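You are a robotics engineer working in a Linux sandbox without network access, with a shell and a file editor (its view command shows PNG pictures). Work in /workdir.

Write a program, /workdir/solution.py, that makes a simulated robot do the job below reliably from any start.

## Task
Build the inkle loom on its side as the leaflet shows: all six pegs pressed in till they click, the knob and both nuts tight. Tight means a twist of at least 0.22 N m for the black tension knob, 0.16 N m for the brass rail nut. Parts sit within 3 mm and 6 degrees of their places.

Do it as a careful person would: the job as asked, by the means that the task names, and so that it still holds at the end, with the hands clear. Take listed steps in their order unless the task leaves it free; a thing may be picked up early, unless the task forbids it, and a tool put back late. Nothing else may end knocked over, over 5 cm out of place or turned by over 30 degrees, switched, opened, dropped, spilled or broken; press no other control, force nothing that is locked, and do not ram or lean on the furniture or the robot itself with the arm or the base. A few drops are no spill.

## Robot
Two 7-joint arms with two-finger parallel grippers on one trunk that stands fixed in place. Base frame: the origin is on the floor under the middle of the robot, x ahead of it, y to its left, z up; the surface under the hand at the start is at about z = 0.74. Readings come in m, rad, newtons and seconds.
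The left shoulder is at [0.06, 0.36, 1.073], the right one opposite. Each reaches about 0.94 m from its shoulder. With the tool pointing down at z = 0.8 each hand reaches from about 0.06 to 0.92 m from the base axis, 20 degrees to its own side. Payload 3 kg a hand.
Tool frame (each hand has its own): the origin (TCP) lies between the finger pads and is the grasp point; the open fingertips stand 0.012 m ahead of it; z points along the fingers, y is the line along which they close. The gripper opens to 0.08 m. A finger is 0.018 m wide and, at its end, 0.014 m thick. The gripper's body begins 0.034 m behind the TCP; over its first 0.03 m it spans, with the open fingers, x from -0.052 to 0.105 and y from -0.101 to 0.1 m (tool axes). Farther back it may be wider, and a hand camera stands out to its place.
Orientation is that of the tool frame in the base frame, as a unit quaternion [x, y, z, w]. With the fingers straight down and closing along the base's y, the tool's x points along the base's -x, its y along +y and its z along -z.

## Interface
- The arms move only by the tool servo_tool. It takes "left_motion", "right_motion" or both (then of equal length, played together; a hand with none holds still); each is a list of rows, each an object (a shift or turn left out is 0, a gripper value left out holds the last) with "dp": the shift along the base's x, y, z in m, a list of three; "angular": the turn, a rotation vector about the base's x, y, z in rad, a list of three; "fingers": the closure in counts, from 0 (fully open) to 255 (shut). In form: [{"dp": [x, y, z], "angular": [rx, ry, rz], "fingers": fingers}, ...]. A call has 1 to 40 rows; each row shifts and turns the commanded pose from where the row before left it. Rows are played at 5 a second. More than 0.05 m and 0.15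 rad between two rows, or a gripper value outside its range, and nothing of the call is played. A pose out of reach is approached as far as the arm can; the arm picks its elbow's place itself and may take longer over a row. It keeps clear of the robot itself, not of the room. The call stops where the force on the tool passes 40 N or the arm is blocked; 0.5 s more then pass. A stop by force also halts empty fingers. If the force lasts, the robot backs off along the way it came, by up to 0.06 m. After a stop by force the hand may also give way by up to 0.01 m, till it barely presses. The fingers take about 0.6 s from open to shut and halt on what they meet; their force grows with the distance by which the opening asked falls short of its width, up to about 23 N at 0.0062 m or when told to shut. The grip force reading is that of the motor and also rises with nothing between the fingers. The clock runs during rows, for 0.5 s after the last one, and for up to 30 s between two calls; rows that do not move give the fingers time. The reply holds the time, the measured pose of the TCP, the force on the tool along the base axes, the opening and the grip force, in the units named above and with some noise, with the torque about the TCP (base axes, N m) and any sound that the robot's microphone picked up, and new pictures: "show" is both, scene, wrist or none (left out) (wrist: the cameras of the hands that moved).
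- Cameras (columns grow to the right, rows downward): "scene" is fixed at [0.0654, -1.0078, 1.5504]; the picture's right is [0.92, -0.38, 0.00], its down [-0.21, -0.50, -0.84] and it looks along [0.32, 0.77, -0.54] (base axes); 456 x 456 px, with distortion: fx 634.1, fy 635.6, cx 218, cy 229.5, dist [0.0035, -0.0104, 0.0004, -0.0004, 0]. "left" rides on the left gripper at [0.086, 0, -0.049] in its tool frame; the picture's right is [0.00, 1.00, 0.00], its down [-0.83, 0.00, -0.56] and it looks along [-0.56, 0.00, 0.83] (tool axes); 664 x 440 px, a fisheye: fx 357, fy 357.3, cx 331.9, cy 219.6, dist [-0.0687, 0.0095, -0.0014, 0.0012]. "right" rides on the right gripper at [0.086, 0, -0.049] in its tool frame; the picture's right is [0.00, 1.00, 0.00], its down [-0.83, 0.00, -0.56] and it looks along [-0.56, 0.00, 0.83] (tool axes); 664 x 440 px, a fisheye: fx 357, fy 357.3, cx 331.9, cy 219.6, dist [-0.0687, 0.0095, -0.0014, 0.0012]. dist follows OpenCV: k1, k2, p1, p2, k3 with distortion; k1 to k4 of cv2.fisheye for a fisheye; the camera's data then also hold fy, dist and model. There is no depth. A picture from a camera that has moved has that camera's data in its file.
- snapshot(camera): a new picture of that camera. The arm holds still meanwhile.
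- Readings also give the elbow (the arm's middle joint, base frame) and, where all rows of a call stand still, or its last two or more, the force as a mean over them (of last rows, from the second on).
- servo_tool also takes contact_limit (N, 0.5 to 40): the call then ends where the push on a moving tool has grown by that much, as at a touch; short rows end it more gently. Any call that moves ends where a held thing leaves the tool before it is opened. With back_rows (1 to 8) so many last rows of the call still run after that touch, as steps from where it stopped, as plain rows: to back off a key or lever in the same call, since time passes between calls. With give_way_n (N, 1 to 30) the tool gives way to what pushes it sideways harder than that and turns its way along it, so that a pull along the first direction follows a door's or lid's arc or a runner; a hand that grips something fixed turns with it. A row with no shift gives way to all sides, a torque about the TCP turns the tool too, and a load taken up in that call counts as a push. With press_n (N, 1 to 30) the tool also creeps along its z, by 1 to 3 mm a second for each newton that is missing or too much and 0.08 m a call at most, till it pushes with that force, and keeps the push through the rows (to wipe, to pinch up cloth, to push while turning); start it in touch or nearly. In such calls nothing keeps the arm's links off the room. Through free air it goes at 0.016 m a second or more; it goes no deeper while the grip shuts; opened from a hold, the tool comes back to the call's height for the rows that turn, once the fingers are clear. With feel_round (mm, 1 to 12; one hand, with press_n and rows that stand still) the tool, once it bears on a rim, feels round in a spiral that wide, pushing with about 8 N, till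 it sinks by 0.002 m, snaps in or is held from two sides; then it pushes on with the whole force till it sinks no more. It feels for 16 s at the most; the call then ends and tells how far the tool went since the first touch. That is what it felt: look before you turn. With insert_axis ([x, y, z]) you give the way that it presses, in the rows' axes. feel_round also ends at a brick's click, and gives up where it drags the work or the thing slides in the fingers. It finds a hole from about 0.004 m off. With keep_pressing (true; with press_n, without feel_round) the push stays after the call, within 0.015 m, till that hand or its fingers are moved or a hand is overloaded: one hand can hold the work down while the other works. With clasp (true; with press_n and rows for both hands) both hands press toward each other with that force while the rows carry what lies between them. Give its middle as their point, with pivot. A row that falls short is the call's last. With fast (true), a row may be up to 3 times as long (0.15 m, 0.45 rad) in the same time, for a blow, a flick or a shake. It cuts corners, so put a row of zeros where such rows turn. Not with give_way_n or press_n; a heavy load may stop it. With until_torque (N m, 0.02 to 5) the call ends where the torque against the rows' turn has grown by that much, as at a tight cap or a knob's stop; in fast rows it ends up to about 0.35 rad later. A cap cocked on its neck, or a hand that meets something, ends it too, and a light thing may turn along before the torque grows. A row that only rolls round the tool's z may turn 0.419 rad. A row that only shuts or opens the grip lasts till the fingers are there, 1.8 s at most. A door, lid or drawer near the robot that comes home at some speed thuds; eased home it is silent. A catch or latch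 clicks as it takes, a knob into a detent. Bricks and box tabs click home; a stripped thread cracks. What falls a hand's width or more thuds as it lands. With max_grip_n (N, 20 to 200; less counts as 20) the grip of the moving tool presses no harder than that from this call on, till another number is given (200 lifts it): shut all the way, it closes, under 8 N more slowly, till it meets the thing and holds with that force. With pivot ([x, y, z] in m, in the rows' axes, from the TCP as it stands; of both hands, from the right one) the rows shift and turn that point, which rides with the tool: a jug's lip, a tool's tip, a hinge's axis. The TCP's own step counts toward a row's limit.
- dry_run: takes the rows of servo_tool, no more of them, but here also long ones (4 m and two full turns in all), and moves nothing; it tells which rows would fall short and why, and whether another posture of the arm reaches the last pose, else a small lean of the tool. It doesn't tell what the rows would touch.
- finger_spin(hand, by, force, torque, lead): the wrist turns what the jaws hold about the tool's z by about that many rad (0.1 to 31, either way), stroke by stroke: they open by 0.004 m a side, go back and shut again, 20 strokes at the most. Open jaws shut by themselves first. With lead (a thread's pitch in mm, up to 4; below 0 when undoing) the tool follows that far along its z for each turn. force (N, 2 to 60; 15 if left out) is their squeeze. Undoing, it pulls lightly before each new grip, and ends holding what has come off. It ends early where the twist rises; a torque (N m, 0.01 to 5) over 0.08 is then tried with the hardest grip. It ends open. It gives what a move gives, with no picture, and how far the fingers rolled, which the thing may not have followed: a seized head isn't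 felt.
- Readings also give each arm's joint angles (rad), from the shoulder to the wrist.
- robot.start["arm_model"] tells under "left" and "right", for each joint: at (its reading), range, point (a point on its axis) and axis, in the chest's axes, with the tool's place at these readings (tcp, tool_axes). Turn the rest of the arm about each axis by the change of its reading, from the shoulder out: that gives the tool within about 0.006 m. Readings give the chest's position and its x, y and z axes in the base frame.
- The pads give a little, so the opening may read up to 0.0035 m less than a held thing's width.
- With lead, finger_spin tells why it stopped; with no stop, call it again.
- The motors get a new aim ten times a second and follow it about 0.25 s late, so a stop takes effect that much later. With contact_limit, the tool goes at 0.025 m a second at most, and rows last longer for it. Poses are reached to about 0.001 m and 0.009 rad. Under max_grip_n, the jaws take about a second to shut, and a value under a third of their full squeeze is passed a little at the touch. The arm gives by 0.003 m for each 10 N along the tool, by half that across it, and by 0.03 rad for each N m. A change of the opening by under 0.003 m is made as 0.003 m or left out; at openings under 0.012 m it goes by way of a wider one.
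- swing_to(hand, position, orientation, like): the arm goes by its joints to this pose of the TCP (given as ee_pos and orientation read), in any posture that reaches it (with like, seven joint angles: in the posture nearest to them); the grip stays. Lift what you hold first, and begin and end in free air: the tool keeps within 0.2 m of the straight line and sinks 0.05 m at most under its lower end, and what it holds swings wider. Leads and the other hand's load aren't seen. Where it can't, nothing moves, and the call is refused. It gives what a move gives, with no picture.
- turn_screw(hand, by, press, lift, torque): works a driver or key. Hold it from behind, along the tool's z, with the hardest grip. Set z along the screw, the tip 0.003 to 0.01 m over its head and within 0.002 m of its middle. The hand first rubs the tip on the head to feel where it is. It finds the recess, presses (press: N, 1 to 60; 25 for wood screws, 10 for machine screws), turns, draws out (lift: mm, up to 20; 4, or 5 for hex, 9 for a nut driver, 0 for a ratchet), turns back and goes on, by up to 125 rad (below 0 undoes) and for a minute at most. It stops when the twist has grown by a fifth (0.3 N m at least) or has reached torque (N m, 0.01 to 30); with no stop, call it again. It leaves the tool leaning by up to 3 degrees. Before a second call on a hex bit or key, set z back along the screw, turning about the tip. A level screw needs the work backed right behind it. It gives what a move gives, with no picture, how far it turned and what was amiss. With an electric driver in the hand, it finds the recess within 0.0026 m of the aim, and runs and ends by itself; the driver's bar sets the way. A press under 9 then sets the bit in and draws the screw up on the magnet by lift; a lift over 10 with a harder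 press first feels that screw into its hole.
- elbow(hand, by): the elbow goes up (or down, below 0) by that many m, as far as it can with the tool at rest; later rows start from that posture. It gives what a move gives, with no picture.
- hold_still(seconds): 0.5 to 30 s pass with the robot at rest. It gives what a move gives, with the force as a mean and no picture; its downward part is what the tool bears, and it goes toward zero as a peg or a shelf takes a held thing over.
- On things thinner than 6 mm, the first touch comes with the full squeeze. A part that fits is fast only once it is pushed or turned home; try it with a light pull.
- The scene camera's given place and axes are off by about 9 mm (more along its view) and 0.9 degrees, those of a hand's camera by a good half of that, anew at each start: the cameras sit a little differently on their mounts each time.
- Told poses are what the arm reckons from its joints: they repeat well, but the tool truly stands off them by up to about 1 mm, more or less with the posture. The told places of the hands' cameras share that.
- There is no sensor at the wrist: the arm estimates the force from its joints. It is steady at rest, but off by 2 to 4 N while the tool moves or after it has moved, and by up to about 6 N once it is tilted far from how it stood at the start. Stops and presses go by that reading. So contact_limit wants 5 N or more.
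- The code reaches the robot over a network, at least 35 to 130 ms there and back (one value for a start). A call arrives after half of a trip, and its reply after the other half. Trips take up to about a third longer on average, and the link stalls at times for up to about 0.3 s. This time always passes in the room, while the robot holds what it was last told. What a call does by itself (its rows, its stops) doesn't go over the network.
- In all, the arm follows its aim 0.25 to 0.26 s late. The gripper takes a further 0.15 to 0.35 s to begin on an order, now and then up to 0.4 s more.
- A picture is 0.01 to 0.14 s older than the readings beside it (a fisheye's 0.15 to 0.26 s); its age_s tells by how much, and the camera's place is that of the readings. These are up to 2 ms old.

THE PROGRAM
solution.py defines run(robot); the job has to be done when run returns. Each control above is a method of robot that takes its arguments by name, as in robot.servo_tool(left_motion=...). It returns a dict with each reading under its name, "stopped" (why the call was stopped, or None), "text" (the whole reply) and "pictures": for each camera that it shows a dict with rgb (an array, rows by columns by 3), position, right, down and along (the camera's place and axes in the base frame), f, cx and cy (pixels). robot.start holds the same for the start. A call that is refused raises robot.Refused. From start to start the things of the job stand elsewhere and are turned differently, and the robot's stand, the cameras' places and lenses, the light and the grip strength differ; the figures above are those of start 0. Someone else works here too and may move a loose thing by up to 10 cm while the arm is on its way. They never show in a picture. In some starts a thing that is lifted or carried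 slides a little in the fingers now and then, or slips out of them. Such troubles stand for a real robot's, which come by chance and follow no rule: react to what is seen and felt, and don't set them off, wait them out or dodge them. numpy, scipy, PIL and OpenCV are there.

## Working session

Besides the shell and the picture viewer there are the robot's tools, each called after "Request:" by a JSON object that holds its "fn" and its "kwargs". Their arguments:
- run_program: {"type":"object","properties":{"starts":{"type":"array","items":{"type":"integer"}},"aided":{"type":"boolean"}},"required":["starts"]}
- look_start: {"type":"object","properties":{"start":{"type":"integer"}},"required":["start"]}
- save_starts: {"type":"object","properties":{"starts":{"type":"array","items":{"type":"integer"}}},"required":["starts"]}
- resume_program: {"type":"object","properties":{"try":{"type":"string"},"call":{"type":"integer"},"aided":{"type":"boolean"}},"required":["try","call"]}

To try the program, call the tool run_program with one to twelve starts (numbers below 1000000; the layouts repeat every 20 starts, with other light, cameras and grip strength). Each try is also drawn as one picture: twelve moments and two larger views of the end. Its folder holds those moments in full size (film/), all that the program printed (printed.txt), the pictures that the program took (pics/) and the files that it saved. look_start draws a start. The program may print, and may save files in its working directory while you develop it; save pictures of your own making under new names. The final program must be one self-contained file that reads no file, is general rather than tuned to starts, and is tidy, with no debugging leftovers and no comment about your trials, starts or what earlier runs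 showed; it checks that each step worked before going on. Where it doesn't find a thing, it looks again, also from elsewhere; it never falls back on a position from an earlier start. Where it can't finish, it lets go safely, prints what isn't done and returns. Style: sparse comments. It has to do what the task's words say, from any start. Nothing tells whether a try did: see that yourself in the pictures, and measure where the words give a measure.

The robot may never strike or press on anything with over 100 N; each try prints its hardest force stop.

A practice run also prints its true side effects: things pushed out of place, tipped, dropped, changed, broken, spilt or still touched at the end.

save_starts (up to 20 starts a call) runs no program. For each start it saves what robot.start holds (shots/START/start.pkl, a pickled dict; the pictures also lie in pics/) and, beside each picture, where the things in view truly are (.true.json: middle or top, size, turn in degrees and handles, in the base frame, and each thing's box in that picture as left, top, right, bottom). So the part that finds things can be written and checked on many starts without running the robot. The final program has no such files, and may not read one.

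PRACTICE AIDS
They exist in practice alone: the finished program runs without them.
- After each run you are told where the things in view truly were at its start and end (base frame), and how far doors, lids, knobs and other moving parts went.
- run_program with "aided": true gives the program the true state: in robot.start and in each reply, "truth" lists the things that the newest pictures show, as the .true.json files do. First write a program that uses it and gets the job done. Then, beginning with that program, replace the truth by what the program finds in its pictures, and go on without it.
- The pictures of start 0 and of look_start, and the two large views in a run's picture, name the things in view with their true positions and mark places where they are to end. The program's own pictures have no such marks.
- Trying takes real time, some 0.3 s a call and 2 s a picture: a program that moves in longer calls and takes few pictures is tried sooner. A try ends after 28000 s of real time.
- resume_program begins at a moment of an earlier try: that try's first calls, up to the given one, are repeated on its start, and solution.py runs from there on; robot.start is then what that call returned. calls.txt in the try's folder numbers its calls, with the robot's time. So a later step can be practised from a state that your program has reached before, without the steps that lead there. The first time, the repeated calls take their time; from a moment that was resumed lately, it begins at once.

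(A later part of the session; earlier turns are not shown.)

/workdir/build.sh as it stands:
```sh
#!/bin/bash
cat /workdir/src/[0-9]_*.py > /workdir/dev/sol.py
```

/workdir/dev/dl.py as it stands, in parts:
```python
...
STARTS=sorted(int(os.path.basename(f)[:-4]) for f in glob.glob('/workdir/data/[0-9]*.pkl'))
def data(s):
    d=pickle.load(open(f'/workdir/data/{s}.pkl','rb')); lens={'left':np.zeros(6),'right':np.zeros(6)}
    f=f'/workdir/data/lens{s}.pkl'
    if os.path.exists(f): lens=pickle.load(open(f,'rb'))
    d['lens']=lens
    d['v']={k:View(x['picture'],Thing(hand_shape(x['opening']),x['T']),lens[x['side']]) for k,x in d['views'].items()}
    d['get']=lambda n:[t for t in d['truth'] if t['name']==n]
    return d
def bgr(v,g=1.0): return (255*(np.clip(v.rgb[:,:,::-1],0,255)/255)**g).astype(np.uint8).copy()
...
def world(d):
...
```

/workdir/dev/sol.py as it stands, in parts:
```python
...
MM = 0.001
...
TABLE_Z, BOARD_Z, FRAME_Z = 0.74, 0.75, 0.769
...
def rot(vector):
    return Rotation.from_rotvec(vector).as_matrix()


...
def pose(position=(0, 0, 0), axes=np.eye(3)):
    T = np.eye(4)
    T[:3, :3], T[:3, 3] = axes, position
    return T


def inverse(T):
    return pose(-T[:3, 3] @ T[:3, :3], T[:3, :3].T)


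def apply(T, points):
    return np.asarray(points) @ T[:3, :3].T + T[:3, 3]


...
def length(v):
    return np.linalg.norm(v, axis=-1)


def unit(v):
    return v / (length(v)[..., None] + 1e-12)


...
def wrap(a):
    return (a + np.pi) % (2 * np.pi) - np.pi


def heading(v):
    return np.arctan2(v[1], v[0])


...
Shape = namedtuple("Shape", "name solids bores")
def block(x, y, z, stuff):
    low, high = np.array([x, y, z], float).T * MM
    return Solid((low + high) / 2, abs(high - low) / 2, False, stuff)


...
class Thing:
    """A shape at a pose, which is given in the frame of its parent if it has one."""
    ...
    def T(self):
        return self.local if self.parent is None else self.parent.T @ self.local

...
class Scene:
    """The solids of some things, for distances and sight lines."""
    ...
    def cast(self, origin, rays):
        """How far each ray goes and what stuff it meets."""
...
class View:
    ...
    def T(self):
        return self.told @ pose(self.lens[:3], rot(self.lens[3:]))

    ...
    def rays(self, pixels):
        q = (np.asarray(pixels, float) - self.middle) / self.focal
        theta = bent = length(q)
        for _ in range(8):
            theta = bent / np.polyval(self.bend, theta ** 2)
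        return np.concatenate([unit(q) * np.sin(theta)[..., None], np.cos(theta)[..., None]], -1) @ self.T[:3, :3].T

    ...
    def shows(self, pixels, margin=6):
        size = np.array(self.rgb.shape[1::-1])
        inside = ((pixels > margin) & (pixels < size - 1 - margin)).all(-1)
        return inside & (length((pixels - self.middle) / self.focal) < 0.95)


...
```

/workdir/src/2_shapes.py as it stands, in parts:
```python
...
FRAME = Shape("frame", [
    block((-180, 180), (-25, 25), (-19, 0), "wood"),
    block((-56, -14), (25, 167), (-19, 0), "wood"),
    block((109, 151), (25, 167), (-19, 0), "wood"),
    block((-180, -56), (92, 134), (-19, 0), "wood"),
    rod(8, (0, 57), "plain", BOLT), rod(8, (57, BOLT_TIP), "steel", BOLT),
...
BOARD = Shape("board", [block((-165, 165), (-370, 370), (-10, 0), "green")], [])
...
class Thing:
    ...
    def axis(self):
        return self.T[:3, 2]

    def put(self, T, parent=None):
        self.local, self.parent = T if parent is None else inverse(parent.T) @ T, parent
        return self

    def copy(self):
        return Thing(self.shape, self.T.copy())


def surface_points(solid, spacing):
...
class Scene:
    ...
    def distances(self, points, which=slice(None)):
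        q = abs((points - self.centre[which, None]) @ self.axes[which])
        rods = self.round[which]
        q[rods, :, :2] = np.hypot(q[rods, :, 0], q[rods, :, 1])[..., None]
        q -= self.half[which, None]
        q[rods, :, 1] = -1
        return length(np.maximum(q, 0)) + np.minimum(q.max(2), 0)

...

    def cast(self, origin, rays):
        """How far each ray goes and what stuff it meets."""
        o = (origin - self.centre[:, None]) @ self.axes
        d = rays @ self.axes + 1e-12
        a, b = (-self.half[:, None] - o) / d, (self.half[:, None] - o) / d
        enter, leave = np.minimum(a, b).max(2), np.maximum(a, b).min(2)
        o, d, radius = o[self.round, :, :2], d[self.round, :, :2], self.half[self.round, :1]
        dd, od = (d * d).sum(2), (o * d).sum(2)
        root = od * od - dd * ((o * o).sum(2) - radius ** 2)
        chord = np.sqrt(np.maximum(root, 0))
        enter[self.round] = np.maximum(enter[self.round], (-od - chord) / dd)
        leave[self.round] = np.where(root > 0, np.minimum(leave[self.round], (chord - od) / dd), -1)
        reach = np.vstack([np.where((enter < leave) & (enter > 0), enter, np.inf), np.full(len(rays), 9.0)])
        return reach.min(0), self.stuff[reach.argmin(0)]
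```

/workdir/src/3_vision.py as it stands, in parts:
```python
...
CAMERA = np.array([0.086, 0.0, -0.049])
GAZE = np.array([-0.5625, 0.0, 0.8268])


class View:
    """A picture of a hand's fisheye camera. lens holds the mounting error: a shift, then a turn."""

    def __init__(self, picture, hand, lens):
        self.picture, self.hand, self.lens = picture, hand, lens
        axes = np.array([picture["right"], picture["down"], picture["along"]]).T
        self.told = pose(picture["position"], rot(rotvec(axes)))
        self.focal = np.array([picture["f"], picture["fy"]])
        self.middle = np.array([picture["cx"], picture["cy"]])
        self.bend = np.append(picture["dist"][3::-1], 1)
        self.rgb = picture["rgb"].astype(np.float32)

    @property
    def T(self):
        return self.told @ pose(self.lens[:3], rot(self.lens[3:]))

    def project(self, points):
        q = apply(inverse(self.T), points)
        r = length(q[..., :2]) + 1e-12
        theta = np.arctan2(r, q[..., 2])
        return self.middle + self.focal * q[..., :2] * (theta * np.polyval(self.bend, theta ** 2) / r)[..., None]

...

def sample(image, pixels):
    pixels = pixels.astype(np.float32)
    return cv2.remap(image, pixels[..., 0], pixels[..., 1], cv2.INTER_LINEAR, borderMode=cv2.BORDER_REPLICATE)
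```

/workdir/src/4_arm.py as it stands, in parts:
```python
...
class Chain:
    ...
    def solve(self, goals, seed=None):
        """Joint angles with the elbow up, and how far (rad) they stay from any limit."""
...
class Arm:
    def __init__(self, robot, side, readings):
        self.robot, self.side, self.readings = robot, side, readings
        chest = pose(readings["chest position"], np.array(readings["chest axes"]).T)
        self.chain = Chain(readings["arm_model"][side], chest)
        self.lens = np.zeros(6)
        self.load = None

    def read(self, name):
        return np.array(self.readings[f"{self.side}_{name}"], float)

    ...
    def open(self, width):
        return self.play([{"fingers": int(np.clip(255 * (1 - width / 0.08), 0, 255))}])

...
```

View /workdir/dev/a.png

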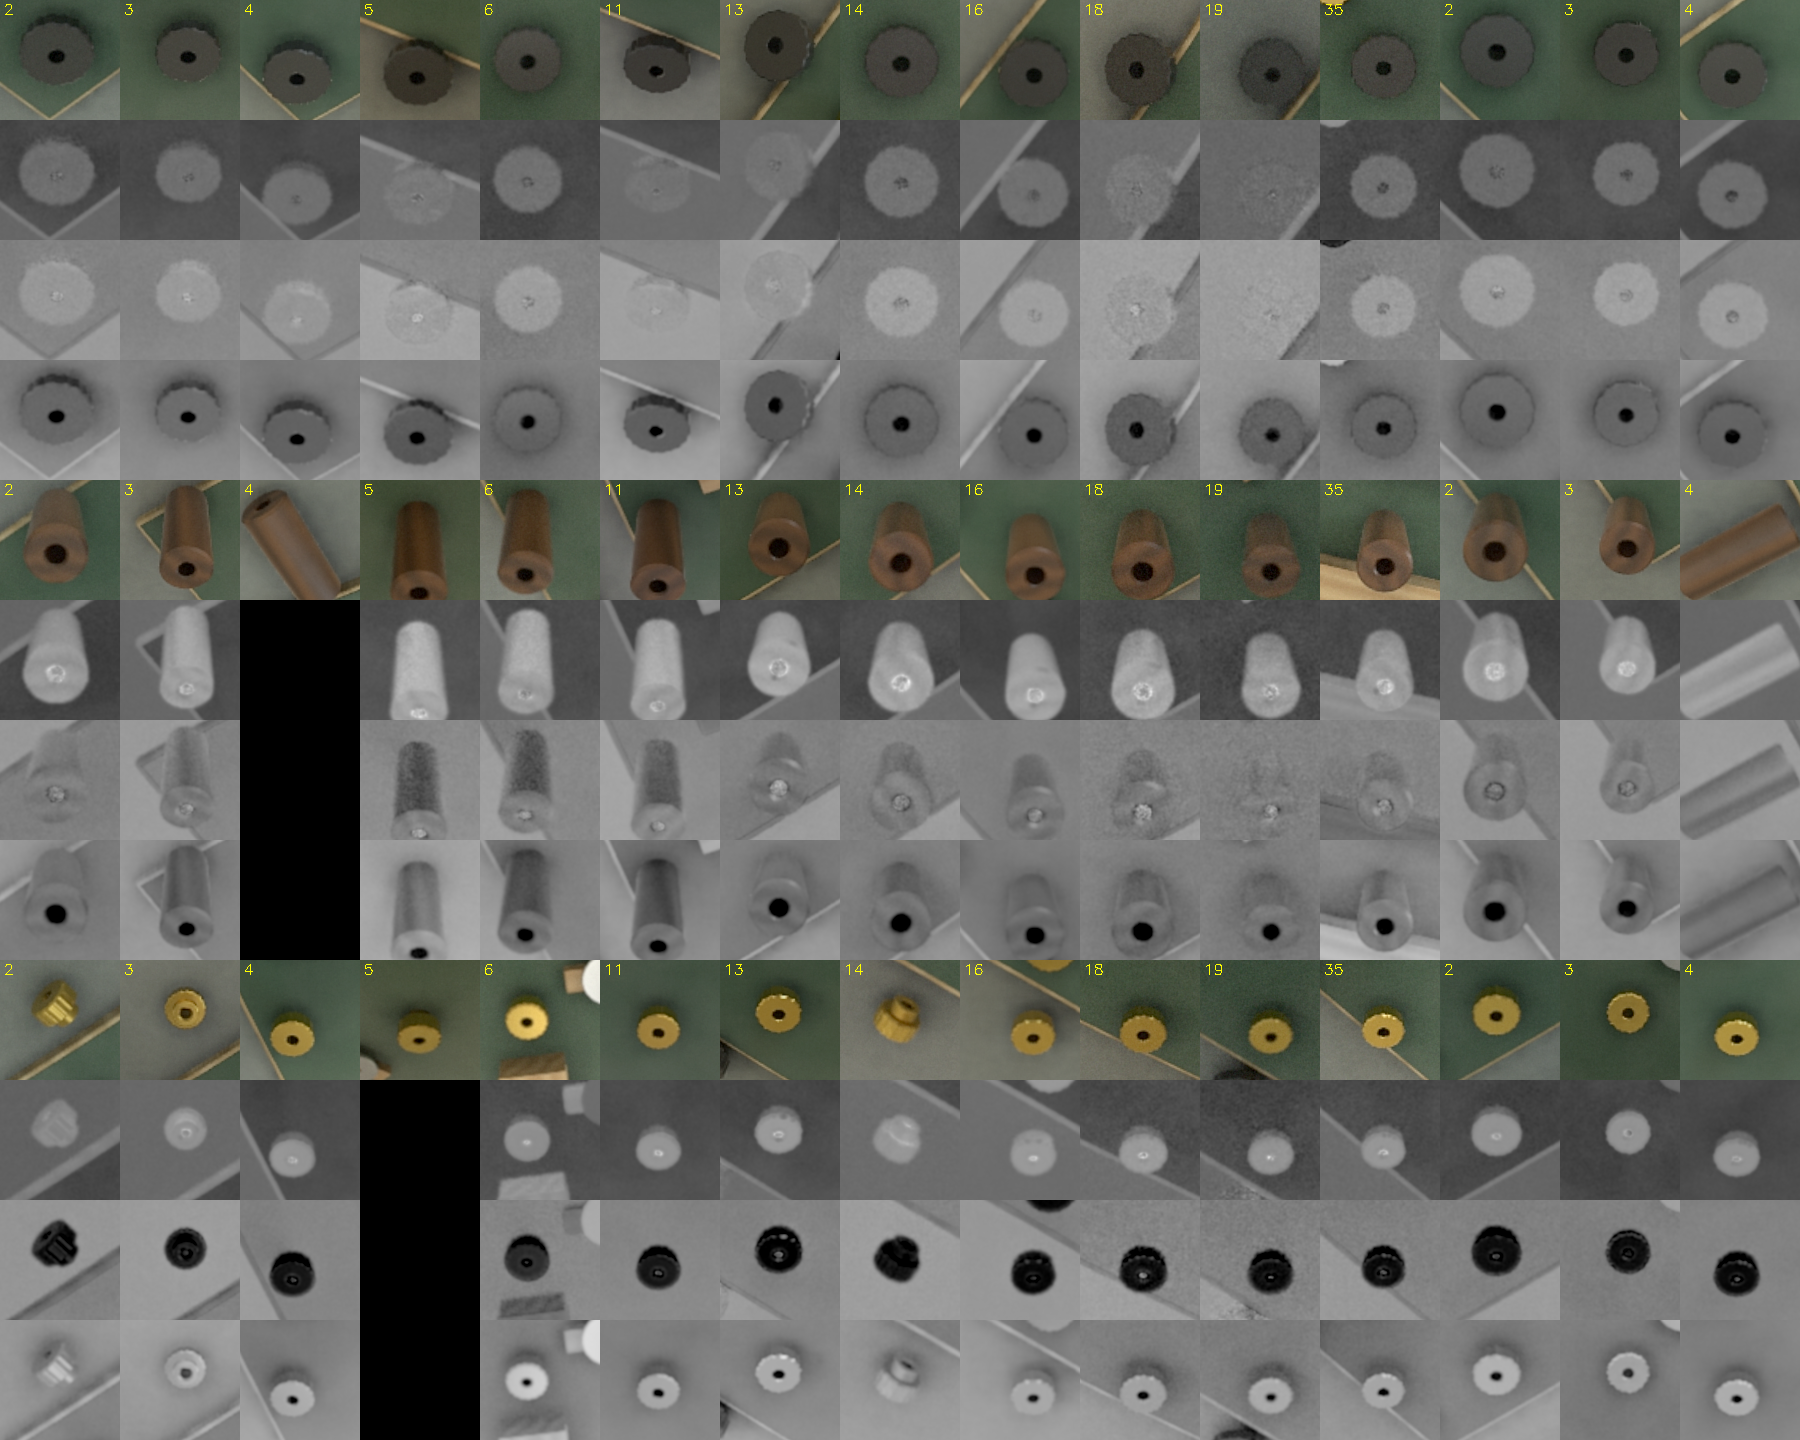

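```bash
cd /workdir/dev; cat > t.py <<'EOF'
from dl import *
import collections
TAB=Thing(Shape('t',[block((-190,190),(-560,420),(-20,-10),'table')],[]),pose())
def labels(v,things,step=4):
    uv=np.stack(np.meshgrid(np.arange(0,664,step),np.arange(0,440,step)),-1)
    sc=Scene(things+[v.hand._replace() if 0 else v.hand]); r=v.rays(uv.reshape(-1,2))
    out=np.concatenate([sc.cast(v.T[:3,3],r[i:i+4000])[1] for i in range(0,len(r),4000)]).reshape(uv.shape[:2])
    out[~v.shows(uv)]='nothing'
    return out,v.rgb[::step,::step]
if __name__=='__main__':
  for s in (5,13,35,19):
    d=data(s); w=world(d); TAB.parent=w['board']
    print('==',s)
    for k in ('over_left','cal_left0','over_right','cal_right0','cal_right2','part0_0','part2_0','part2_1','part3_0','rail0'):
        v=d['v'][k]; lab,im=labels(v,list(w.values())+[TAB]); L=np.log(im+4); F=np.dstack([L[...,0]-L[...,1],L[...,2]-L[...,1],L[...,1]])
        o=[]
        for m in ('green','table','wood','dark wood'):
            mk=cv2.erode((lab==m).astype(np.uint8),np.ones((5,5)))>0
            o.append(np.median(F[mk],0).round(2) if mk.sum()>10 else np.full(3,np.nan))
        print(k.ljust(11),*o,'all',np.median(F.reshape(-1,3),0).round(2))
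EOF
python3 t.py; cp t.py lab.py
```

```text
== 5
over_left   [-0.19 -0.31  4.32] [ 0.01 -0.11  5.01] [ 0.25 -0.49  4.92] [ 0.23 -0.21  4.5 ] all [ 0.01 -0.17  4.85]
cal_left0   [-0.18 -0.32  4.2 ] [ 0.01 -0.18  4.56] [ 0.25 -0.48  4.86] [ 0.3  -0.31  4.25] all [ 0.03 -0.3   4.33]
over_right  [-0.19 -0.39  3.99] [ 0.03 -0.21  4.49] [ 0.27 -0.49  4.72] [ 0.31 -0.31  4.11] all [ 0.04 -0.33  4.43]
cal_right0  [-0.16 -0.34  4.17] [ 0.04 -0.21  4.64] [ 0.27 -0.52  4.84] [ 0.35 -0.37  4.17] all [ 0.06 -0.33  4.52]
cal_right2  [-0.15 -0.35  4.11] [nan nan nan] [ 0.27 -0.51  4.72] [ 0.26 -0.24  4.28] all [ 0.05 -0.31  4.47]
part0_0     [-0.17 -0.39  3.99] [ 0.04 -0.21  4.54] [ 0.27 -0.51  4.66] [ 0.28 -0.25  4.29] all [ 0.02 -0.37  4.14]
part2_0     [-0.18 -0.41  4.01] [ 0.04 -0.23  4.41] [nan nan nan] [ 0.41 -0.59  3.43] all [ 0.03 -0.31  4.3 ]
part2_1     [-0.15 -0.39  4.09] [ 0.04 -0.22  4.5 ] [ 0.27 -0.51  4.56] [ 0.44 -0.69  3.26] all [ 0.04 -0.25  4.43]
part3_0     [-0.11 -0.37  4.03] [ 0.04 -0.22  4.44] [ 0.3  -0.67  3.85] [ 0.45 -0.65  3.09] all [ 0.04 -0.28  4.17]
rail0       [-0.16 -0.35  4.08] [ 0.03 -0.17  4.7 ] [ 0.28 -0.53  4.62] [ 0.29 -0.28  4.25] all [ 0.08 -0.34  4.2 ]
== 13
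over_left   [-0.19 -0.35  4.06] [ 0.01 -0.14  4.58] [ 0.27 -0.51  4.72] [ 0.28 -0.29  4.11] all [ 0.03 -0.28  4.51]
cal_left0   [-0.18 -0.35  4.04] [ 0.02 -0.19  4.25] [ 0.26 -0.49  4.76] [ 0.32 -0.36  4.16] all [ 0.04 -0.33  4.29]
over_right  [-0.24 -0.36  3.87] [-0.01 -0.17  4.39] [ 0.24 -0.48  4.57] [ 0.22 -0.24  4.06] all [ 0.  -0.3  4.3]
cal_right0  [-0.21 -0.34  3.83] [nan nan nan] [ 0.25 -0.5   4.55] [ 0.3  -0.34  3.89] all [ 0.03 -0.32  4.26]
cal_right2  [-0.19 -0.32  3.99] [-0.04 -0.11  4.42] [ 0.24 -0.49  4.62] [ 0.25 -0.24  4.08] all [ 0.01 -0.28  4.36]
part0_0     [-0.21 -0.32  3.93] [-0.01 -0.17  4.43] [ 0.23 -0.49  4.52] [ 0.27 -0.34  3.68] all [-0.01 -0.29  4.26]
part2_0     [-0.22 -0.35  3.91] [-0.01 -0.17  4.38] [nan nan nan] [ 0.42 -0.61  3.26] all [-0.01 -0.24  4.29]
part2_1     [-0.21 -0.33  4.04] [-0.01 -0.18  4.43] [ 0.24 -0.56  4.3 ] [ 0.03 -0.06  4.63] all [-0.01 -0.2   4.36]
part3_0     [-0.16 -0.3   4.19] [ 0.   -0.18  4.41] [ 0.18 -0.35  4.86] [ 0.41 -0.6   3.37] all [ 0.   -0.19  4.41]
rail0       [-0.21 -0.31  3.99] [-0.03 -0.12  4.44] [ 0.24 -0.49  4.71] [ 0.27 -0.3   4.09] all [ 0.08 -0.3   4.32]
== 35
over_left   [-0.23 -0.3   4.28] [-0.03 -0.11  4.72] [ 0.2  -0.45  4.98] [ 0.22 -0.21  4.36] all [-0.02 -0.21  4.61]
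cal_left0   [-0.21 -0.3   4.25] [-0.02 -0.15  4.62] [ 0.21 -0.46  4.91] [ 0.31 -0.34  4.19] all [ 0.   -0.29  4.39]
over_right  [-0.23 -0.29  4.2 ] [-0.02 -0.11  4.68] [ 0.21 -0.4   4.96] [ 0.26 -0.23  4.39] all [ 0.   -0.24  4.6 ]
cal_right0  [-0.19 -0.27  4.34] [-0.03 -0.11  4.83] [ 0.22 -0.44  4.99] [ 0.28 -0.27  4.36] all [ 0.   -0.24  4.62]
cal_right2  [-0.19 -0.26  4.36] [nan nan nan] [ 0.22 -0.44  4.95] [ 0.23 -0.19  4.45] all [ 0.01 -0.22  4.67]
part0_0     [-0.22 -0.28  4.32] [-0.03 -0.11  4.8 ] [ 0.22 -0.44  4.97] [nan nan nan] all [-0.04 -0.26  4.44]
part2_0     [-0.22 -0.28  4.19] [-0.03 -0.11  4.67] [ 0.22 -0.44  5.  ] [nan nan nan] all [-0.03 -0.22  4.52]
part2_1     [-0.22 -0.27  4.22] [-0.02 -0.12  4.65] [ 0.23 -0.48  4.5 ] [ 0.14 -0.11  4.71] all [-0.03 -0.21  4.45]
part3_0     [-0.16 -0.23  4.47] [-0.02 -0.12  4.72] [ 0.22 -0.43  4.92] [nan nan nan] all [-0.02 -0.13  4.7 ]
rail0       [-0.21 -0.29  4.3 ] [-0.04 -0.11  4.67] [ 0.21 -0.48  4.88] [ 0.24 -0.25  4.42] all [ 0.   -0.26  4.41]
== 19
over_left   [-0.08 -0.4   3.95] [ 0.12 -0.18  4.5 ] [ 0.37 -0.54  4.63] [ 0.37 -0.29  4.03] all [ 0.13 -0.28  4.41]
cal_left0   [-0.06 -0.39  3.97] [ 0.12 -0.21  4.42] [ 0.37 -0.53  4.66] [ 0.41 -0.36  4.08] all [ 0.15 -0.37  4.19]
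over_right  [-0.27 -0.29  4.03] [-0.04 -0.1   4.56] [ 0.2  -0.41  4.74] [ 0.23 -0.21  4.13] all [-0.03 -0.23  4.48]
cal_right0  [-0.23 -0.26  4.04] [nan nan nan] [ 0.21 -0.43  4.74] [ 0.25 -0.25  4.14] all [-0.02 -0.23  4.47]
cal_right2  [-0.22 -0.25  4.14] [nan nan nan] [ 0.2  -0.42  4.72] [ 0.23 -0.21  4.09] all [-0.01 -0.21  4.51]
part0_0     [-0.24 -0.26  3.99] [-0.05 -0.1   4.6 ] [ 0.2  -0.42  4.63] [ 0.26 -0.3   3.81] all [-0.04 -0.23  4.37]
part2_0     [-0.27 -0.3   3.99] [-0.04 -0.11  4.44] [nan nan nan] [nan nan nan] all [-0.05 -0.13  4.41]
part2_1     [-0.23 -0.27  4.04] [-0.05 -0.11  4.41] [ 0.2  -0.44  4.23] [ 0.35 -0.49  3.14] all [-0.05 -0.13  4.36]
part3_0     [-0.21 -0.26  4.13] [-0.04 -0.11  4.54] [nan nan nan] [ 0.23 -0.22  4.16] all [-0.04 -0.13  4.52]
rail0       [-0.24 -0.26  4.03] [-0.05 -0.09  4.61] [ 0.21 -0.43  4.66] [ 0.23 -0.22  4.14] all [ 0.   -0.24  4.25]
```

```bash
cd /workdir/src
python3 - <<'EOF'
s=open('3_vision.py').read()
s=s.replace('''    """A picture of a hand's fisheye camera. lens holds the mounting error: a shift, then a turn."""

    def __init__(self, picture, hand, lens):
        self.picture, self.hand, self.lens = picture, hand, lens
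''','''    """A picture of a hand's fisheye camera."""

    def __init__(self, picture, hand, lens):
        self.picture, self.hand, self.lens = picture, hand, lens
''')
s=s.replace('''class View:''','''class Lens:
    """What is learnt of one camera: its mounting error (a shift, then a turn) and its grey."""

    def __init__(self):
        self.error, self.grey = np.zeros(6), None


class View:''')
s=s.replace("pose(self.lens[:3], rot(self.lens[3:]))","pose(self.lens.error[:3], rot(self.lens.error[3:]))")
s=s.replace('''        self.rgb = picture["rgb"].astype(np.float32)
''','''        self.rgb = picture["rgb"].astype(np.float32)
        if lens.grey is None:
            spots = self.project(np.mgrid[0.35:0.66:0.004, -0.3:0.3:0.004, BOARD_Z:1][..., 0].T)
            seen = tones(sample(cv2.blur(self.rgb, (5, 5)), spots)[self.shows(spots)])
            lens.grey = np.median(seen[seen[:, 0] < np.percentile(seen[:, 0], 40)], 0) - BOARD_TONE
''')
s=s.replace('''GAZE = np.array([-0.5625, 0.0, 0.8268])
''','''GAZE = np.array([-0.5625, 0.0, 0.8268])
BOARD_TONE = np.array([-0.22, -0.19, -0.5])
SILHOUETTE, CREASE, BORE = range(3)
''')
i=s.index('def sample(')
s=s[:i].rstrip()+'''

    def mask(self, things, grow=0):
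        image = np.zeros(self.rgb.shape[:2], np.uint8)
        for thing in things:
            for solid in thing.shape.solids:
                pixels = self.project(apply(thing.T, surface_points(solid, 0.03)))
                pixels = pixels[length((pixels - self.middle) / self.focal) < 1.3]
                if len(pixels):
                    cv2.fillConvexPoly(image, cv2.convexHull(np.int32(pixels * 8)), 1, shift=3)
        return cv2.dilate(image, np.ones((2 * grow + 1,) * 2)) > 0

    def fingers(self):
        return self.mask([Thing(Shape("fingers", self.hand.shape.solids[:6], []), self.hand.T)], 8)

    def likeness(self, stuff):
        return likeness(stuff, tones(cv2.GaussianBlur(self.rgb, (0, 0), 1.0)) - self.lens.grey)


def sample(image, pixels):
    pixels = pixels.astype(np.float32)
    return cv2.remap(image, pixels[..., 0], pixels[..., 1], cv2.INTER_LINEAR, borderMode=cv2.BORDER_REPLICATE)


def tones(rgb):
    """Red over green, blue over green and brightness, all as logarithms."""
    red, green, blue = np.moveaxis(np.log(rgb + 4), -1, 0)
    return np.stack([red - green, blue - green, green], -1)


def ramp(x, zero, one):
    return np.clip((x - zero) / (one - zero), 0, 1)


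def likeness(stuff, tone):
    red, blue, light = np.moveaxis(tone, -1, 0)
    if stuff == "green":
        return ramp(red, -0.06, -0.14)
    if stuff == "brass":
        return ramp(blue + red + 0.15 * np.minimum(light, 0) - 0.3 * np.maximum(light - 0.5, 0), -0.35, -0.55)
    if stuff in ("wood", "dark wood"):
        dark = ramp(red + 0.6 * blue - 0.15 * light, 0.08, 0.18)
        return ramp(red, 0.08, 0.18) * (dark if stuff == "dark wood" else (1 - dark) * ramp(blue + red, -0.6, -0.4))
    neutral = ramp(red, -0.14, -0.06) * ramp(red, 0.2, 0.12) * ramp(blue, -0.32, -0.18)
    return neutral * (ramp(light, -0.25, -0.5) if stuff == "black" else ramp(light, -0.6, -0.2))


# ---------------------------------------------------------------- fitting shapes to edges

def circle(radius, spacing):
    turn = np.linspace(0, 2 * np.pi, max(12, int(6.3 * radius / spacing)), endpoint=False)
    return np.stack([np.cos(turn), np.sin(turn), 0 * turn], 1)


def outline(shape, eye, spacing):
    """Points on the edges that face the eye: place, tangent, outward way, kind and stuff."""
    found = []

    def add(points, tangent, outward, kind, stuff):
        found.append([np.broadcast_to(v, (len(points), *size))
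                      for v, size in ((points, [3]), (tangent, [3]), (outward, [3]), (kind, []), (stuff, []))])

    def along(half):
        count = max(1, int(2 * half / spacing))
        return half * ((2 * np.arange(count)[:, None] + 1) / count - 1)

    for centre, half, is_round, stuff in shape.solids:
        e = eye - centre
        if stuff == "plain":
            continue
        if is_round:
            radial = circle(half[0], spacing)
            side = radial @ e > half[0]
            for cap in (Z, -Z):
                face = cap @ e > half[2]
                r = radial[side | face]
                add(centre + r * half[0] + cap * half[2], np.cross(Z, r), r + cap, (side & face)[side | face] * CREASE, stuff)
            for sign in (1, -1) if length(e[:2]) > half[0] else ():
                r = rot(Z * (heading(e) + sign * np.arccos(half[0] / length(e[:2]))))[:, 0]
                add(centre + r * half[0] + Z * along(half[2]), Z, r, SILHOUETTE, stuff)
            continue
        for tangent, a, b in ((X, Y, Z), (Y, Z, X), (Z, X, Y)):
            for m, n in product((a, -a), (b, -b)):
                facing = [face @ e > abs(face @ half) for face in (m, n)]
                if any(facing):
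                    add(centre + (m + n) * half + tangent * along(tangent @ half), tangent, m + n, all(facing) * CREASE, stuff)
    for centre, radius, facing in shape.bores:
        if facing * unit(eye - centre)[2] > 0.25:
            radial = circle(radius, spacing / 1.5)
            add(centre + radial * radius, np.cross(Z, radial), -radial, BORE, shape.solids[0].stuff)
    return [np.concatenate(column) for column in zip(*found)]


def match_edges(view, thing, others, width):
    """For each visible edge point: its place on the thing, the way across, where the picture has it and how surely."""
    T, eye = thing.T, view.T[:3, 3]
    size = thing.shape.solids[0].half.max()
    spacing = max(length(T[:3, 3] - eye), 0.09) / view.focal[0] * (3 if size < 0.06 else 6)
    local, tangent, outward, kind, stuff = outline(thing.shape, apply(inverse(T), eye), spacing)
    points, tangent, outward = apply(T, local), tangent @ T[:3, :3].T, outward @ T[:3, :3].T
    across = unit(np.cross(points - eye, tangent))
    across *= np.sign((across * outward).sum(1))[:, None]
    pixels, depth = view.project(points), length(points - eye)
    scene = Scene([thing, view.hand, *others]).toward(eye, points)
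    (inner, _), (outer, behind) = (scene.cast(eye, unit(points + s * MM * across - eye)) for s in (-0.3, 0.9))
    keep = view.shows(pixels) & (inner > depth - 2 * MM) & (outer > depth - 3 * MM)
    keep &= ~((kind == SILHOUETTE) & (behind == stuff) & (outer < depth + 4 * MM))
    keep &= abs((unit(points - eye) * tangent).sum(1)) < 0.97
    kind = np.where((kind == SILHOUETTE) & (behind == stuff), CREASE, kind)
    local, points, tangent, across, pixels, kind, stuff = (
        v[keep] for v in (local, points, tangent, across, pixels, kind, stuff))
    if not len(local):
        return local, pixels, pixels, np.zeros(0), kind
    run = unit(view.project(points + tangent * 1e-4) - pixels)
    normal = run[:, ::-1] * [1, -1]
    normal *= np.sign(((view.project(points + across * 1e-4) - pixels) * normal).sum(1))[:, None]
    steps = np.arange(-width - 3, width + 4)
    line = pixels[:, None] + steps[:, None] * normal[:, None]
    rgb = np.mean([sample(view.rgb, line + s * run[:, None]) for s in (-1.8, -0.6, 0.6, 1.8)], 0)
    change = (rgb[:, 3:-1] - rgb[:, 1:-3] + 0.3 * (rgb[:, 4:] - rgb[:, :-4])) / (rgb.mean(1, keepdims=True) + 12)
    brighter = change.mean(2)
    step = np.sqrt(brighter ** 2 + 5 * ((change - brighter[..., None]) ** 2).sum(2))
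    before, peak, after = step[:, :-2], step[:, 1:-1], step[:, 2:]
    tone, like = tones(rgb) - view.lens.grey, np.zeros(rgb.shape[:2])
    for name in set(stuff):
        like[stuff == name] = likeness(name, tone[stuff == name])
    inside, outside = (like[:, :-6] + like[:, 1:-5]) / 2, (like[:, 6:] + like[:, 5:-1]) / 2
    apt = np.choose(kind[:, None], [(0.2 + 0.8 * inside) * (1 - 0.7 * outside),
                                    0.1 + 0.5 * inside * outside,
                                    (0.4 + 0.6 * inside) * (brighter[:, 1:-1] < 0)])
    score = apt * (peak >= np.maximum(before, after)) * peak ** 2 / (peak ** 2 + 0.15 ** 2)
    best = np.arange(len(score)), (score * np.exp(-0.5 * (steps[3:-3] / width) ** 2)).argmax(1)
    offset = steps[3:-3][best[1]] + np.clip((after - before) / (2 * (2 * peak - before - after) + 1e-9), -0.5, 0.5)[best]
    return local, normal, pixels + offset[:, None] * normal, score[best], kind


def fit(thing, views, others, slack, widths=(6, 4, 2), lens=False):
    """Moves the thing onto its edges in the pictures and returns how well they agree, from 0 to 1.

    slack tells how far it may be off: shifts in mm and turns in degrees, in its parent's axes.
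    """
    axes = np.eye(3) if thing.parent is None else thing.parent.T[:3, :3]
    sigma = np.array([*slack, 6, 6, 6, 0.6, 0.6, 0.6]) * np.tile([MM] * 3 + [np.pi / 180] * 3, 2) + 1e-7
    count, moved = 12 if lens else 6, np.append(np.zeros(6), views[0].lens.error)
    for width in widths:
        matches = [match_edges(view, thing, others, width) for view in views]
        weight, kind = (np.concatenate([m[k] for m in matches]) for k in (3, 4))
        if len(weight) < 12:
            return 0.0
        for _ in range(3):
            rows, misses = [], []
            for view, (local, normal, seen, *_) in zip(views, matches):
                points, camera = apply(thing.T, local), view.T
                spots = view.project(points[:, None] + np.eye(4, 3, -1) * 1e-5)
                pull = ((spots[:, 1:] - spots[:, :1]) @ normal[..., None])[..., 0] * 1e5
                misses.append(((seen - spots[:, 0]) * normal).sum(1))
                rows.append(np.hstack([pull @ axes, np.cross(points - thing.position, pull) @ axes,
                                       -pull @ camera[:3, :3], -np.cross(points - camera[:3, 3], pull) @ camera[:3, :3]]))
            J, miss = np.vstack(rows)[:, :count], np.concatenate(misses)
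            w = weight / (1 + (miss / (0.3 * width)) ** 2) * np.where(kind == BORE, 3, 1) / (0.5 * width) ** 2
            step = np.linalg.solve(J.T @ (J * w[:, None]) + np.diag(sigma[:count] ** -2.0),
                                   J.T @ (w * miss) - (moved / sigma ** 2)[:count])
            moved[:count] += step
            thing.put(pose(thing.position + axes @ step[:3], rot(axes @ step[3:6]) @ thing.T[:3, :3]), thing.parent)
            if lens:
                views[0].lens.error = moved[6:].copy()
    return float((weight * np.exp(-0.5 * (miss / 1.2) ** 2)).sum() / np.where(kind == CREASE, 0.6, 1).sum())


# ---------------------------------------------------------------- finding things

def find_flat(shape, views, z, yaws, hidden=()):
    """The pose at which a flat thing's footprint best matches its colour, and that match."""
    cell, band, corner = 0.003, 6, np.array([0.05, -0.9])
    grid = np.mgrid[corner[0]:1.05:cell, corner[1]:0.9:cell, z:z + 0.5][..., 0].transpose(1, 2, 0)
    total, weight = np.zeros(grid.shape[:2]), np.full(grid.shape[:2], 1e-6)
    for view in views:
        pixels = view.project(grid)
        free = sample(np.float32(~(view.fingers() | view.mask(hidden, 2))), pixels) * view.shows(pixels)
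        free = free / length(grid - view.T[:3, 3]) ** 4
        total += free * (sample(np.float32(view.likeness(shape.solids[0].stuff)), pixels) - 0.3)
        weight += free
    chart = np.float32(total / weight)
    plates = [s for s in shape.solids if not s.round]
    radius = int(max(length(abs(s.centre) + s.half) for s in plates) / cell) + band
    best = (-1, None)
    for yaw in yaws:
        inner = np.zeros((2 * radius + 1,) * 2, np.uint8)
        for plate in plates:
            corners = (surface_points(plate, 9) @ rot(Z * yaw).T)[:, 1::-1] / cell + radius
            cv2.fillConvexPoly(inner, cv2.convexHull(np.int32(corners * 8)), 1, shift=3)
        disc = cv2.getStructuringElement(cv2.MORPH_ELLIPSE, (2 * band + 1,) * 2)
        outer, inner = cv2.dilate(inner, disc) - inner, inner - cv2.erode(inner, disc)
        score = cv2.filter2D(chart, -1, np.float32(inner / inner.sum() - outer / outer.sum()), borderType=cv2.BORDER_CONSTANT)
        at = np.unravel_index(score.argmax(), score.shape)
        if score[at] > best[0]:
            best = score[at], pose(grid[at], rot(Z * yaw))
    return best[1], best[0]


'''
open('3_vision.py','w').write(s)
s=open('2_shapes.py').read()
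s=s.replace('''    def cast(self''','''    def toward(self, origin, points):
        """Drops the solids that lie well off the sight lines to the points."""
        middle = points.mean(0)
        line = origin + np.linspace(0, 1.6, 24)[:, None] * (middle - origin)
        near = self.distances(line).min(1) < 1.6 * length(points - middle).max() + length(line[1] - line[0])
        self.axes, self.centre, self.half, self.round = (v[near] for v in (self.axes, self.centre, self.half, self.round))
        self.stuff = self.stuff[np.append(near, True)]
        return self

    def cast(self''')
s=s.replace('''    def cast(self, origin, rays):
        """How far each ray goes and what stuff it meets."""''','''    def cast(self, origin, rays):
        """How far each ray goes and what stuff it meets."""''')
open('2_shapes.py','w').write(s)
s=open('4_arm.py').read()
s=s.replace("self.lens = np.zeros(6)","self.lens = Lens()")
open('4_arm.py','w').write(s)
EOF
../build.sh; cd ../dev
sed -i "s/lens={'left':np.zeros(6),'right':np.zeros(6)}/lens={'left':Lens(),'right':Lens()}/" dl.py
cat >> dl.py <<'EOF'
def show(v,things,others=(),c=None,half=(60,60),sc=3,width=2,g=0.7):
    c=v.project(things[0].position) if c is None else c
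    x0,y0=int(c[0]-half[0]),int(c[1]-half[1])
    im=cv2.warpAffine(bgr(v,g),np.array([[sc,0,-x0*sc],[0,sc,-y0*sc]],float),(int(2*half[0]*sc),int(2*half[1]*sc)),flags=cv2.INTER_CUBIC)
    for t in things:
        local,n,seen,w,kind=match_edges(v,t,[o for o in others if o is not t],width)
        if not len(local): continue
        for u,ww,k,s in zip((v.project(apply(t.T,local))-[x0,y0])*sc,w,kind,(seen-[x0,y0])*sc):
            col=[(0,255,0),(255,200,0),(0,255,255)][k] if ww>0.25 else (0,0,255)
            cv2.circle(im,(int(u[0]*16),int(u[1]*16)),12,col,-1,cv2.LINE_AA,4)
    return im
EOF
cat > t.py <<'EOF'
from dl import *
for s in STARTS:
    if os.path.exists(f'/workdir/data/lens{s}.pkl'): os.remove(f'/workdir/data/lens{s}.pkl')
    d=data(s); w=world(d); V=d['v']; t0=time.time()
    ov=[V['over_left'],V['over_right']]
    B,sb=find_flat(BOARD,ov,BOARD_Z,np.radians(np.arange(-12,13,2)))
    F,sf=find_flat(FRAME,ov,FRAME_Z,np.radians(np.arange(0,360,4)))
    t1=time.time()
    def e(T,t): return np.r_[(T[:3,3]-t.position)*1000,np.degrees(wrap(heading(T[:3,0])-heading(t.T[:3,0])))].round(1)
    print(s,'board',e(B,w['board']),round(sb,2),'frame',e(F,w['frame']),round(sf,2),round(t1-t0,1))
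    for side in ('left','right'):
        f=Thing(FRAME,F); vs=[V[f'cal_{side}{k}'] for k in range(5)]
        q=fit(f,vs,[],(20,20,0.3,0,0,6),(20,12,8,5,3,2),lens=True); a=f.T.copy()
        q=fit(f,vs,[],(20,20,20,0.5,0.5,6),(2,2),lens=True)
        print('    ',side,round(q,2),e(a,w['frame']),e(f.T,w['frame']),np.degrees(f.axis[:2]).round(2),(vs[0].lens.error*1000).round(1),vs[0].lens.grey.round(2),round(time.time()-t1,1)); t1=time.time()
    pickle.dump(d['lens'],open(f'/workdir/data/lens{s}.pkl','wb'))
    if s==19: grid([show(v,[f],c=(332,220),half=(332,220),sc=1.4) for v in vs[:4]],2,'a.png')
EOF
python3 t.py
```

```text
2 board [-13.   0.   0.   0.] 0.51 frame [-9.6  6.8  0.  -2. ] 0.75 1.0
     left 0.77 [-1.1  0.2 -0.3 -0.2] [-1.1  0.2 -0.3 -0.2] [0.1  0.07] [ -1.    0.7 -12.5  -9.8   5.3  -2.2] [-0.06 -0.04  4.72] 0.5
     right 0.79 [-0.6  0.1  0.3 -0.4] [-0.6  0.2  0.4 -0.4] [ 0.13 -0.02] [ 2.4  4.8 16.5 -5.4 -4.  10.1] [-0.07 -0.07  4.65] 0.5
3 board [-4. 14.  0.  0.] 0.48 frame [ 1.  -2.5  0.   0. ] 0.83 1.0
     left 0.8 [ 0.4  1.3  0.1 -0.5] [ 0.4  1.2  0.2 -0.5] [0.12 0.02] [ 2.1 -2.   9.  -1.7  0.   7. ] [-0.04 -0.03  4.77] 0.5
     right 0.81 [-0.4  1.6  0.2 -0.4] [-0.3  1.7  0.3 -0.5] [ 0.16 -0.01] [-1.   3.7 -8.8 -9.2 -9.  -1.9] [-0.01 -0.11  4.6 ] 0.4
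4 board [4. 2. 0. 0.] 0.44 frame [6. 8. 0. 2.] 0.7 0.9
     left 0.81 [ 1.  -0.4 -0.3 -0.1] [ 1.  -0.4 -0.3 -0.1] [ 0.01 -0.06] [ -4.4  -2.    6.9   3.  -15.5   4.6] [-0.05 -0.04  4.98] 0.5
     right 0.83 [ 1.7  0.9  0.5 -0.5] [ 1.6  0.8  0.5 -0.5] [-0.05  0.08] [ 4.6 -5.1  0.1  4.  -3.1  6.1] [-0.03 -0.1   4.75] 0.5
5 board [-1. -2.  0.  0.] 0.56 frame [ 7. -5.  0.  2.] 0.77 0.9
     left 0.77 [ 0.3  0.7 -0.8  0.1] [ 0.3  0.8 -1.   0. ] [-0.13  0.02] [ 2.4 -4.4 -8.8 -1.7  5.6  5.7] [ 0.05 -0.12  4.72] 0.5
     right 0.83 [-0.2 -0.3  0.2  0. ] [-0.1 -0.3  0.3 -0. ] [ 0.07 -0.06] [-0.5 -6.8  1.1 -3.4  8.7  1.6] [ 0.05 -0.19  4.45] 0.5
6 board [2. 1. 0. 0.] 0.63 frame [0.  0.8 0.  1. ] 0.74 1.0
     left 0.85 [ 0.5 -1.3 -0.4 -0.4] [ 0.4 -1.4 -0.2 -0.4] [-0.12 -0.04] [-2.2 -1.4  9.3  1.6 -0.3  2.3] [ 0.03 -0.12  4.64] 0.5
     right 0.81 [ 0.8 -0.8 -0.1 -0.5] [ 0.7 -0.7  0.1 -0.5] [-0.16 -0.04] [ 6.1  2.9 -2.9  2.7  5.4  0.6] [-0.   -0.12  4.69] 0.5
11 board [-6.  7.  0.  0.] 0.45 frame [ 0.9  1.7  0.  -1. ] 0.8 1.0
     left 0.79 [ 0.3  2.8 -0.2 -0.4] [ 0.3  2.7 -0.2 -0.3] [ 0.13 -0.13] [-0.   5.2  3.3  2.6  9.9  8.6] [-0.03 -0.01  4.68] 0.5
     right 0.78 [-0.8  2.2 -0.3 -0.2] [-0.7  2.6 -0.2 -0.6] [ 0.25 -0.27] [ 0.6 -2.7 -3.8 -0.2  6.9 -0.2] [ 0.01 -0.04  4.56] 0.5
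13 board [-5.  2.  0.  0.] 0.53 frame [-6.  5.  0. -2.] 0.7 0.9
     left 0.82 [ 0.2  0.9  0.4 -0.1] [ 0.2  0.8  0.5 -0.1] [0.01 0.01] [-5.9  3.2  2.   3.6 -6.5  7.5] [ 0.04 -0.16  4.5 ] 0.5
     right 0.84 [-0.3  0.1 -0.2  0. ] [-0.4  0.1 -0.3  0. ] [-0.08  0.01] [ 1.2  5.2  6.9 -5.5 -1.4 -2.5] [-0.02 -0.17  4.33] 0.5
14 board [ 3. -2.  0.  1.] 0.51 frame [ 2.  -1.8  0.   1. ] 0.72 0.9
     left 0.77 [-0.9 -2.  -0.2  0.2] [-0.9 -2.2 -0.   0.4] [ 0.2  -0.01] [ 3.7 -2.1 -3.6  4.8  7.4  1.9] [ 0.03 -0.09  4.78] 0.5
     right 0.79 [-0.3 -0.2  0.3  0.2] [-0.3 -0.2  0.5  0.2] [ 0.14 -0.07] [-0.1  0.4 14.  -1.6  3.9 -2.7] [ 0.01 -0.08  4.72] 0.5
16 board [11.  5.  0.  0.] 0.42 frame [-1.1  7.1  0.  -1. ] 0.57 0.9
     left 0.84 [-0.6  1.2 -0.4 -0.1] [-0.7  1.1 -0.3 -0.2] [-0.1  -0.04] [ 0.  -2.8 -9.1 -0.1 -6.  -1.6] [-0.01 -0.08  4.67] 0.4
     right 0.84 [-0.6 -0.2  0.4 -0.5] [-0.6 -0.   0.9 -0.4] [-0.19 -0.  ] [-5.  -6.9  2.3 -4.2 -7.9 10.8] [-0.02 -0.1   4.7 ] 0.5
18 board [ 3. -3.  0.  0.] 0.57 frame [ 2.  -0.5  0.   0. ] 0.85 0.9
     left 0.8 [-0.3 -0.3 -0.1 -0.3] [-0.3 -0.4  0.  -0.3] [0.12 0.02] [ 2.3 -1.1  2.   0.8 -4.3 -3. ] [ 0.04 -0.08  4.71] 0.5
     right 0.85 [-0.4  1.1 -0.1 -0.3] [-0.4  1.2 -0.  -0.3] [ 0.09 -0.02] [-1.9 -4.2 11.9  1.1  7.9 -7.9] [ 0.02 -0.13  4.51] 0.5
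19 board [-3. 11.  0.  0.] 0.46 frame [ 5. -1.  0.  2.] 0.81 0.9
     left 0.79 [-0.1  0.7 -0.4  0.2] [-0.1  0.7 -0.5  0.2] [-0.   -0.06] [ 0.3  5.7  0.9 16.   9.7 -2.7] [ 0.15 -0.21  4.41] 0.5
     right 0.79 [-1.   0.8  0.5  0. ] [-0.9  0.9  0.7 -0.1] [ 0.07 -0.13] [-6.4 -6.2 -3.8 -3.1  7.2  4.2] [-0.05 -0.1   4.5 ] 0.5
35 board [-8. 10.  0.  1.] 0.48 frame [-3.  -1.8  0.   1. ] 0.74 1.0
     left 0.81 [-0.5  0.4  0.1  0.4] [-0.5  0.4  0.1  0.4] [-0.01  0.  ] [-1.6  0.6  3.7 -8.5 -0.6 -1.6] [ 0.   -0.12  4.76] 0.5
     right 0.81 [ 0.1 -0.5  0.6  0.4] [ 0.1 -0.4  0.9  0.3] [ 0.04 -0.11] [-2.3 -1.7 -7.6  3.2  1.2 -7.5] [-0.01 -0.1   4.69] 0.5
```

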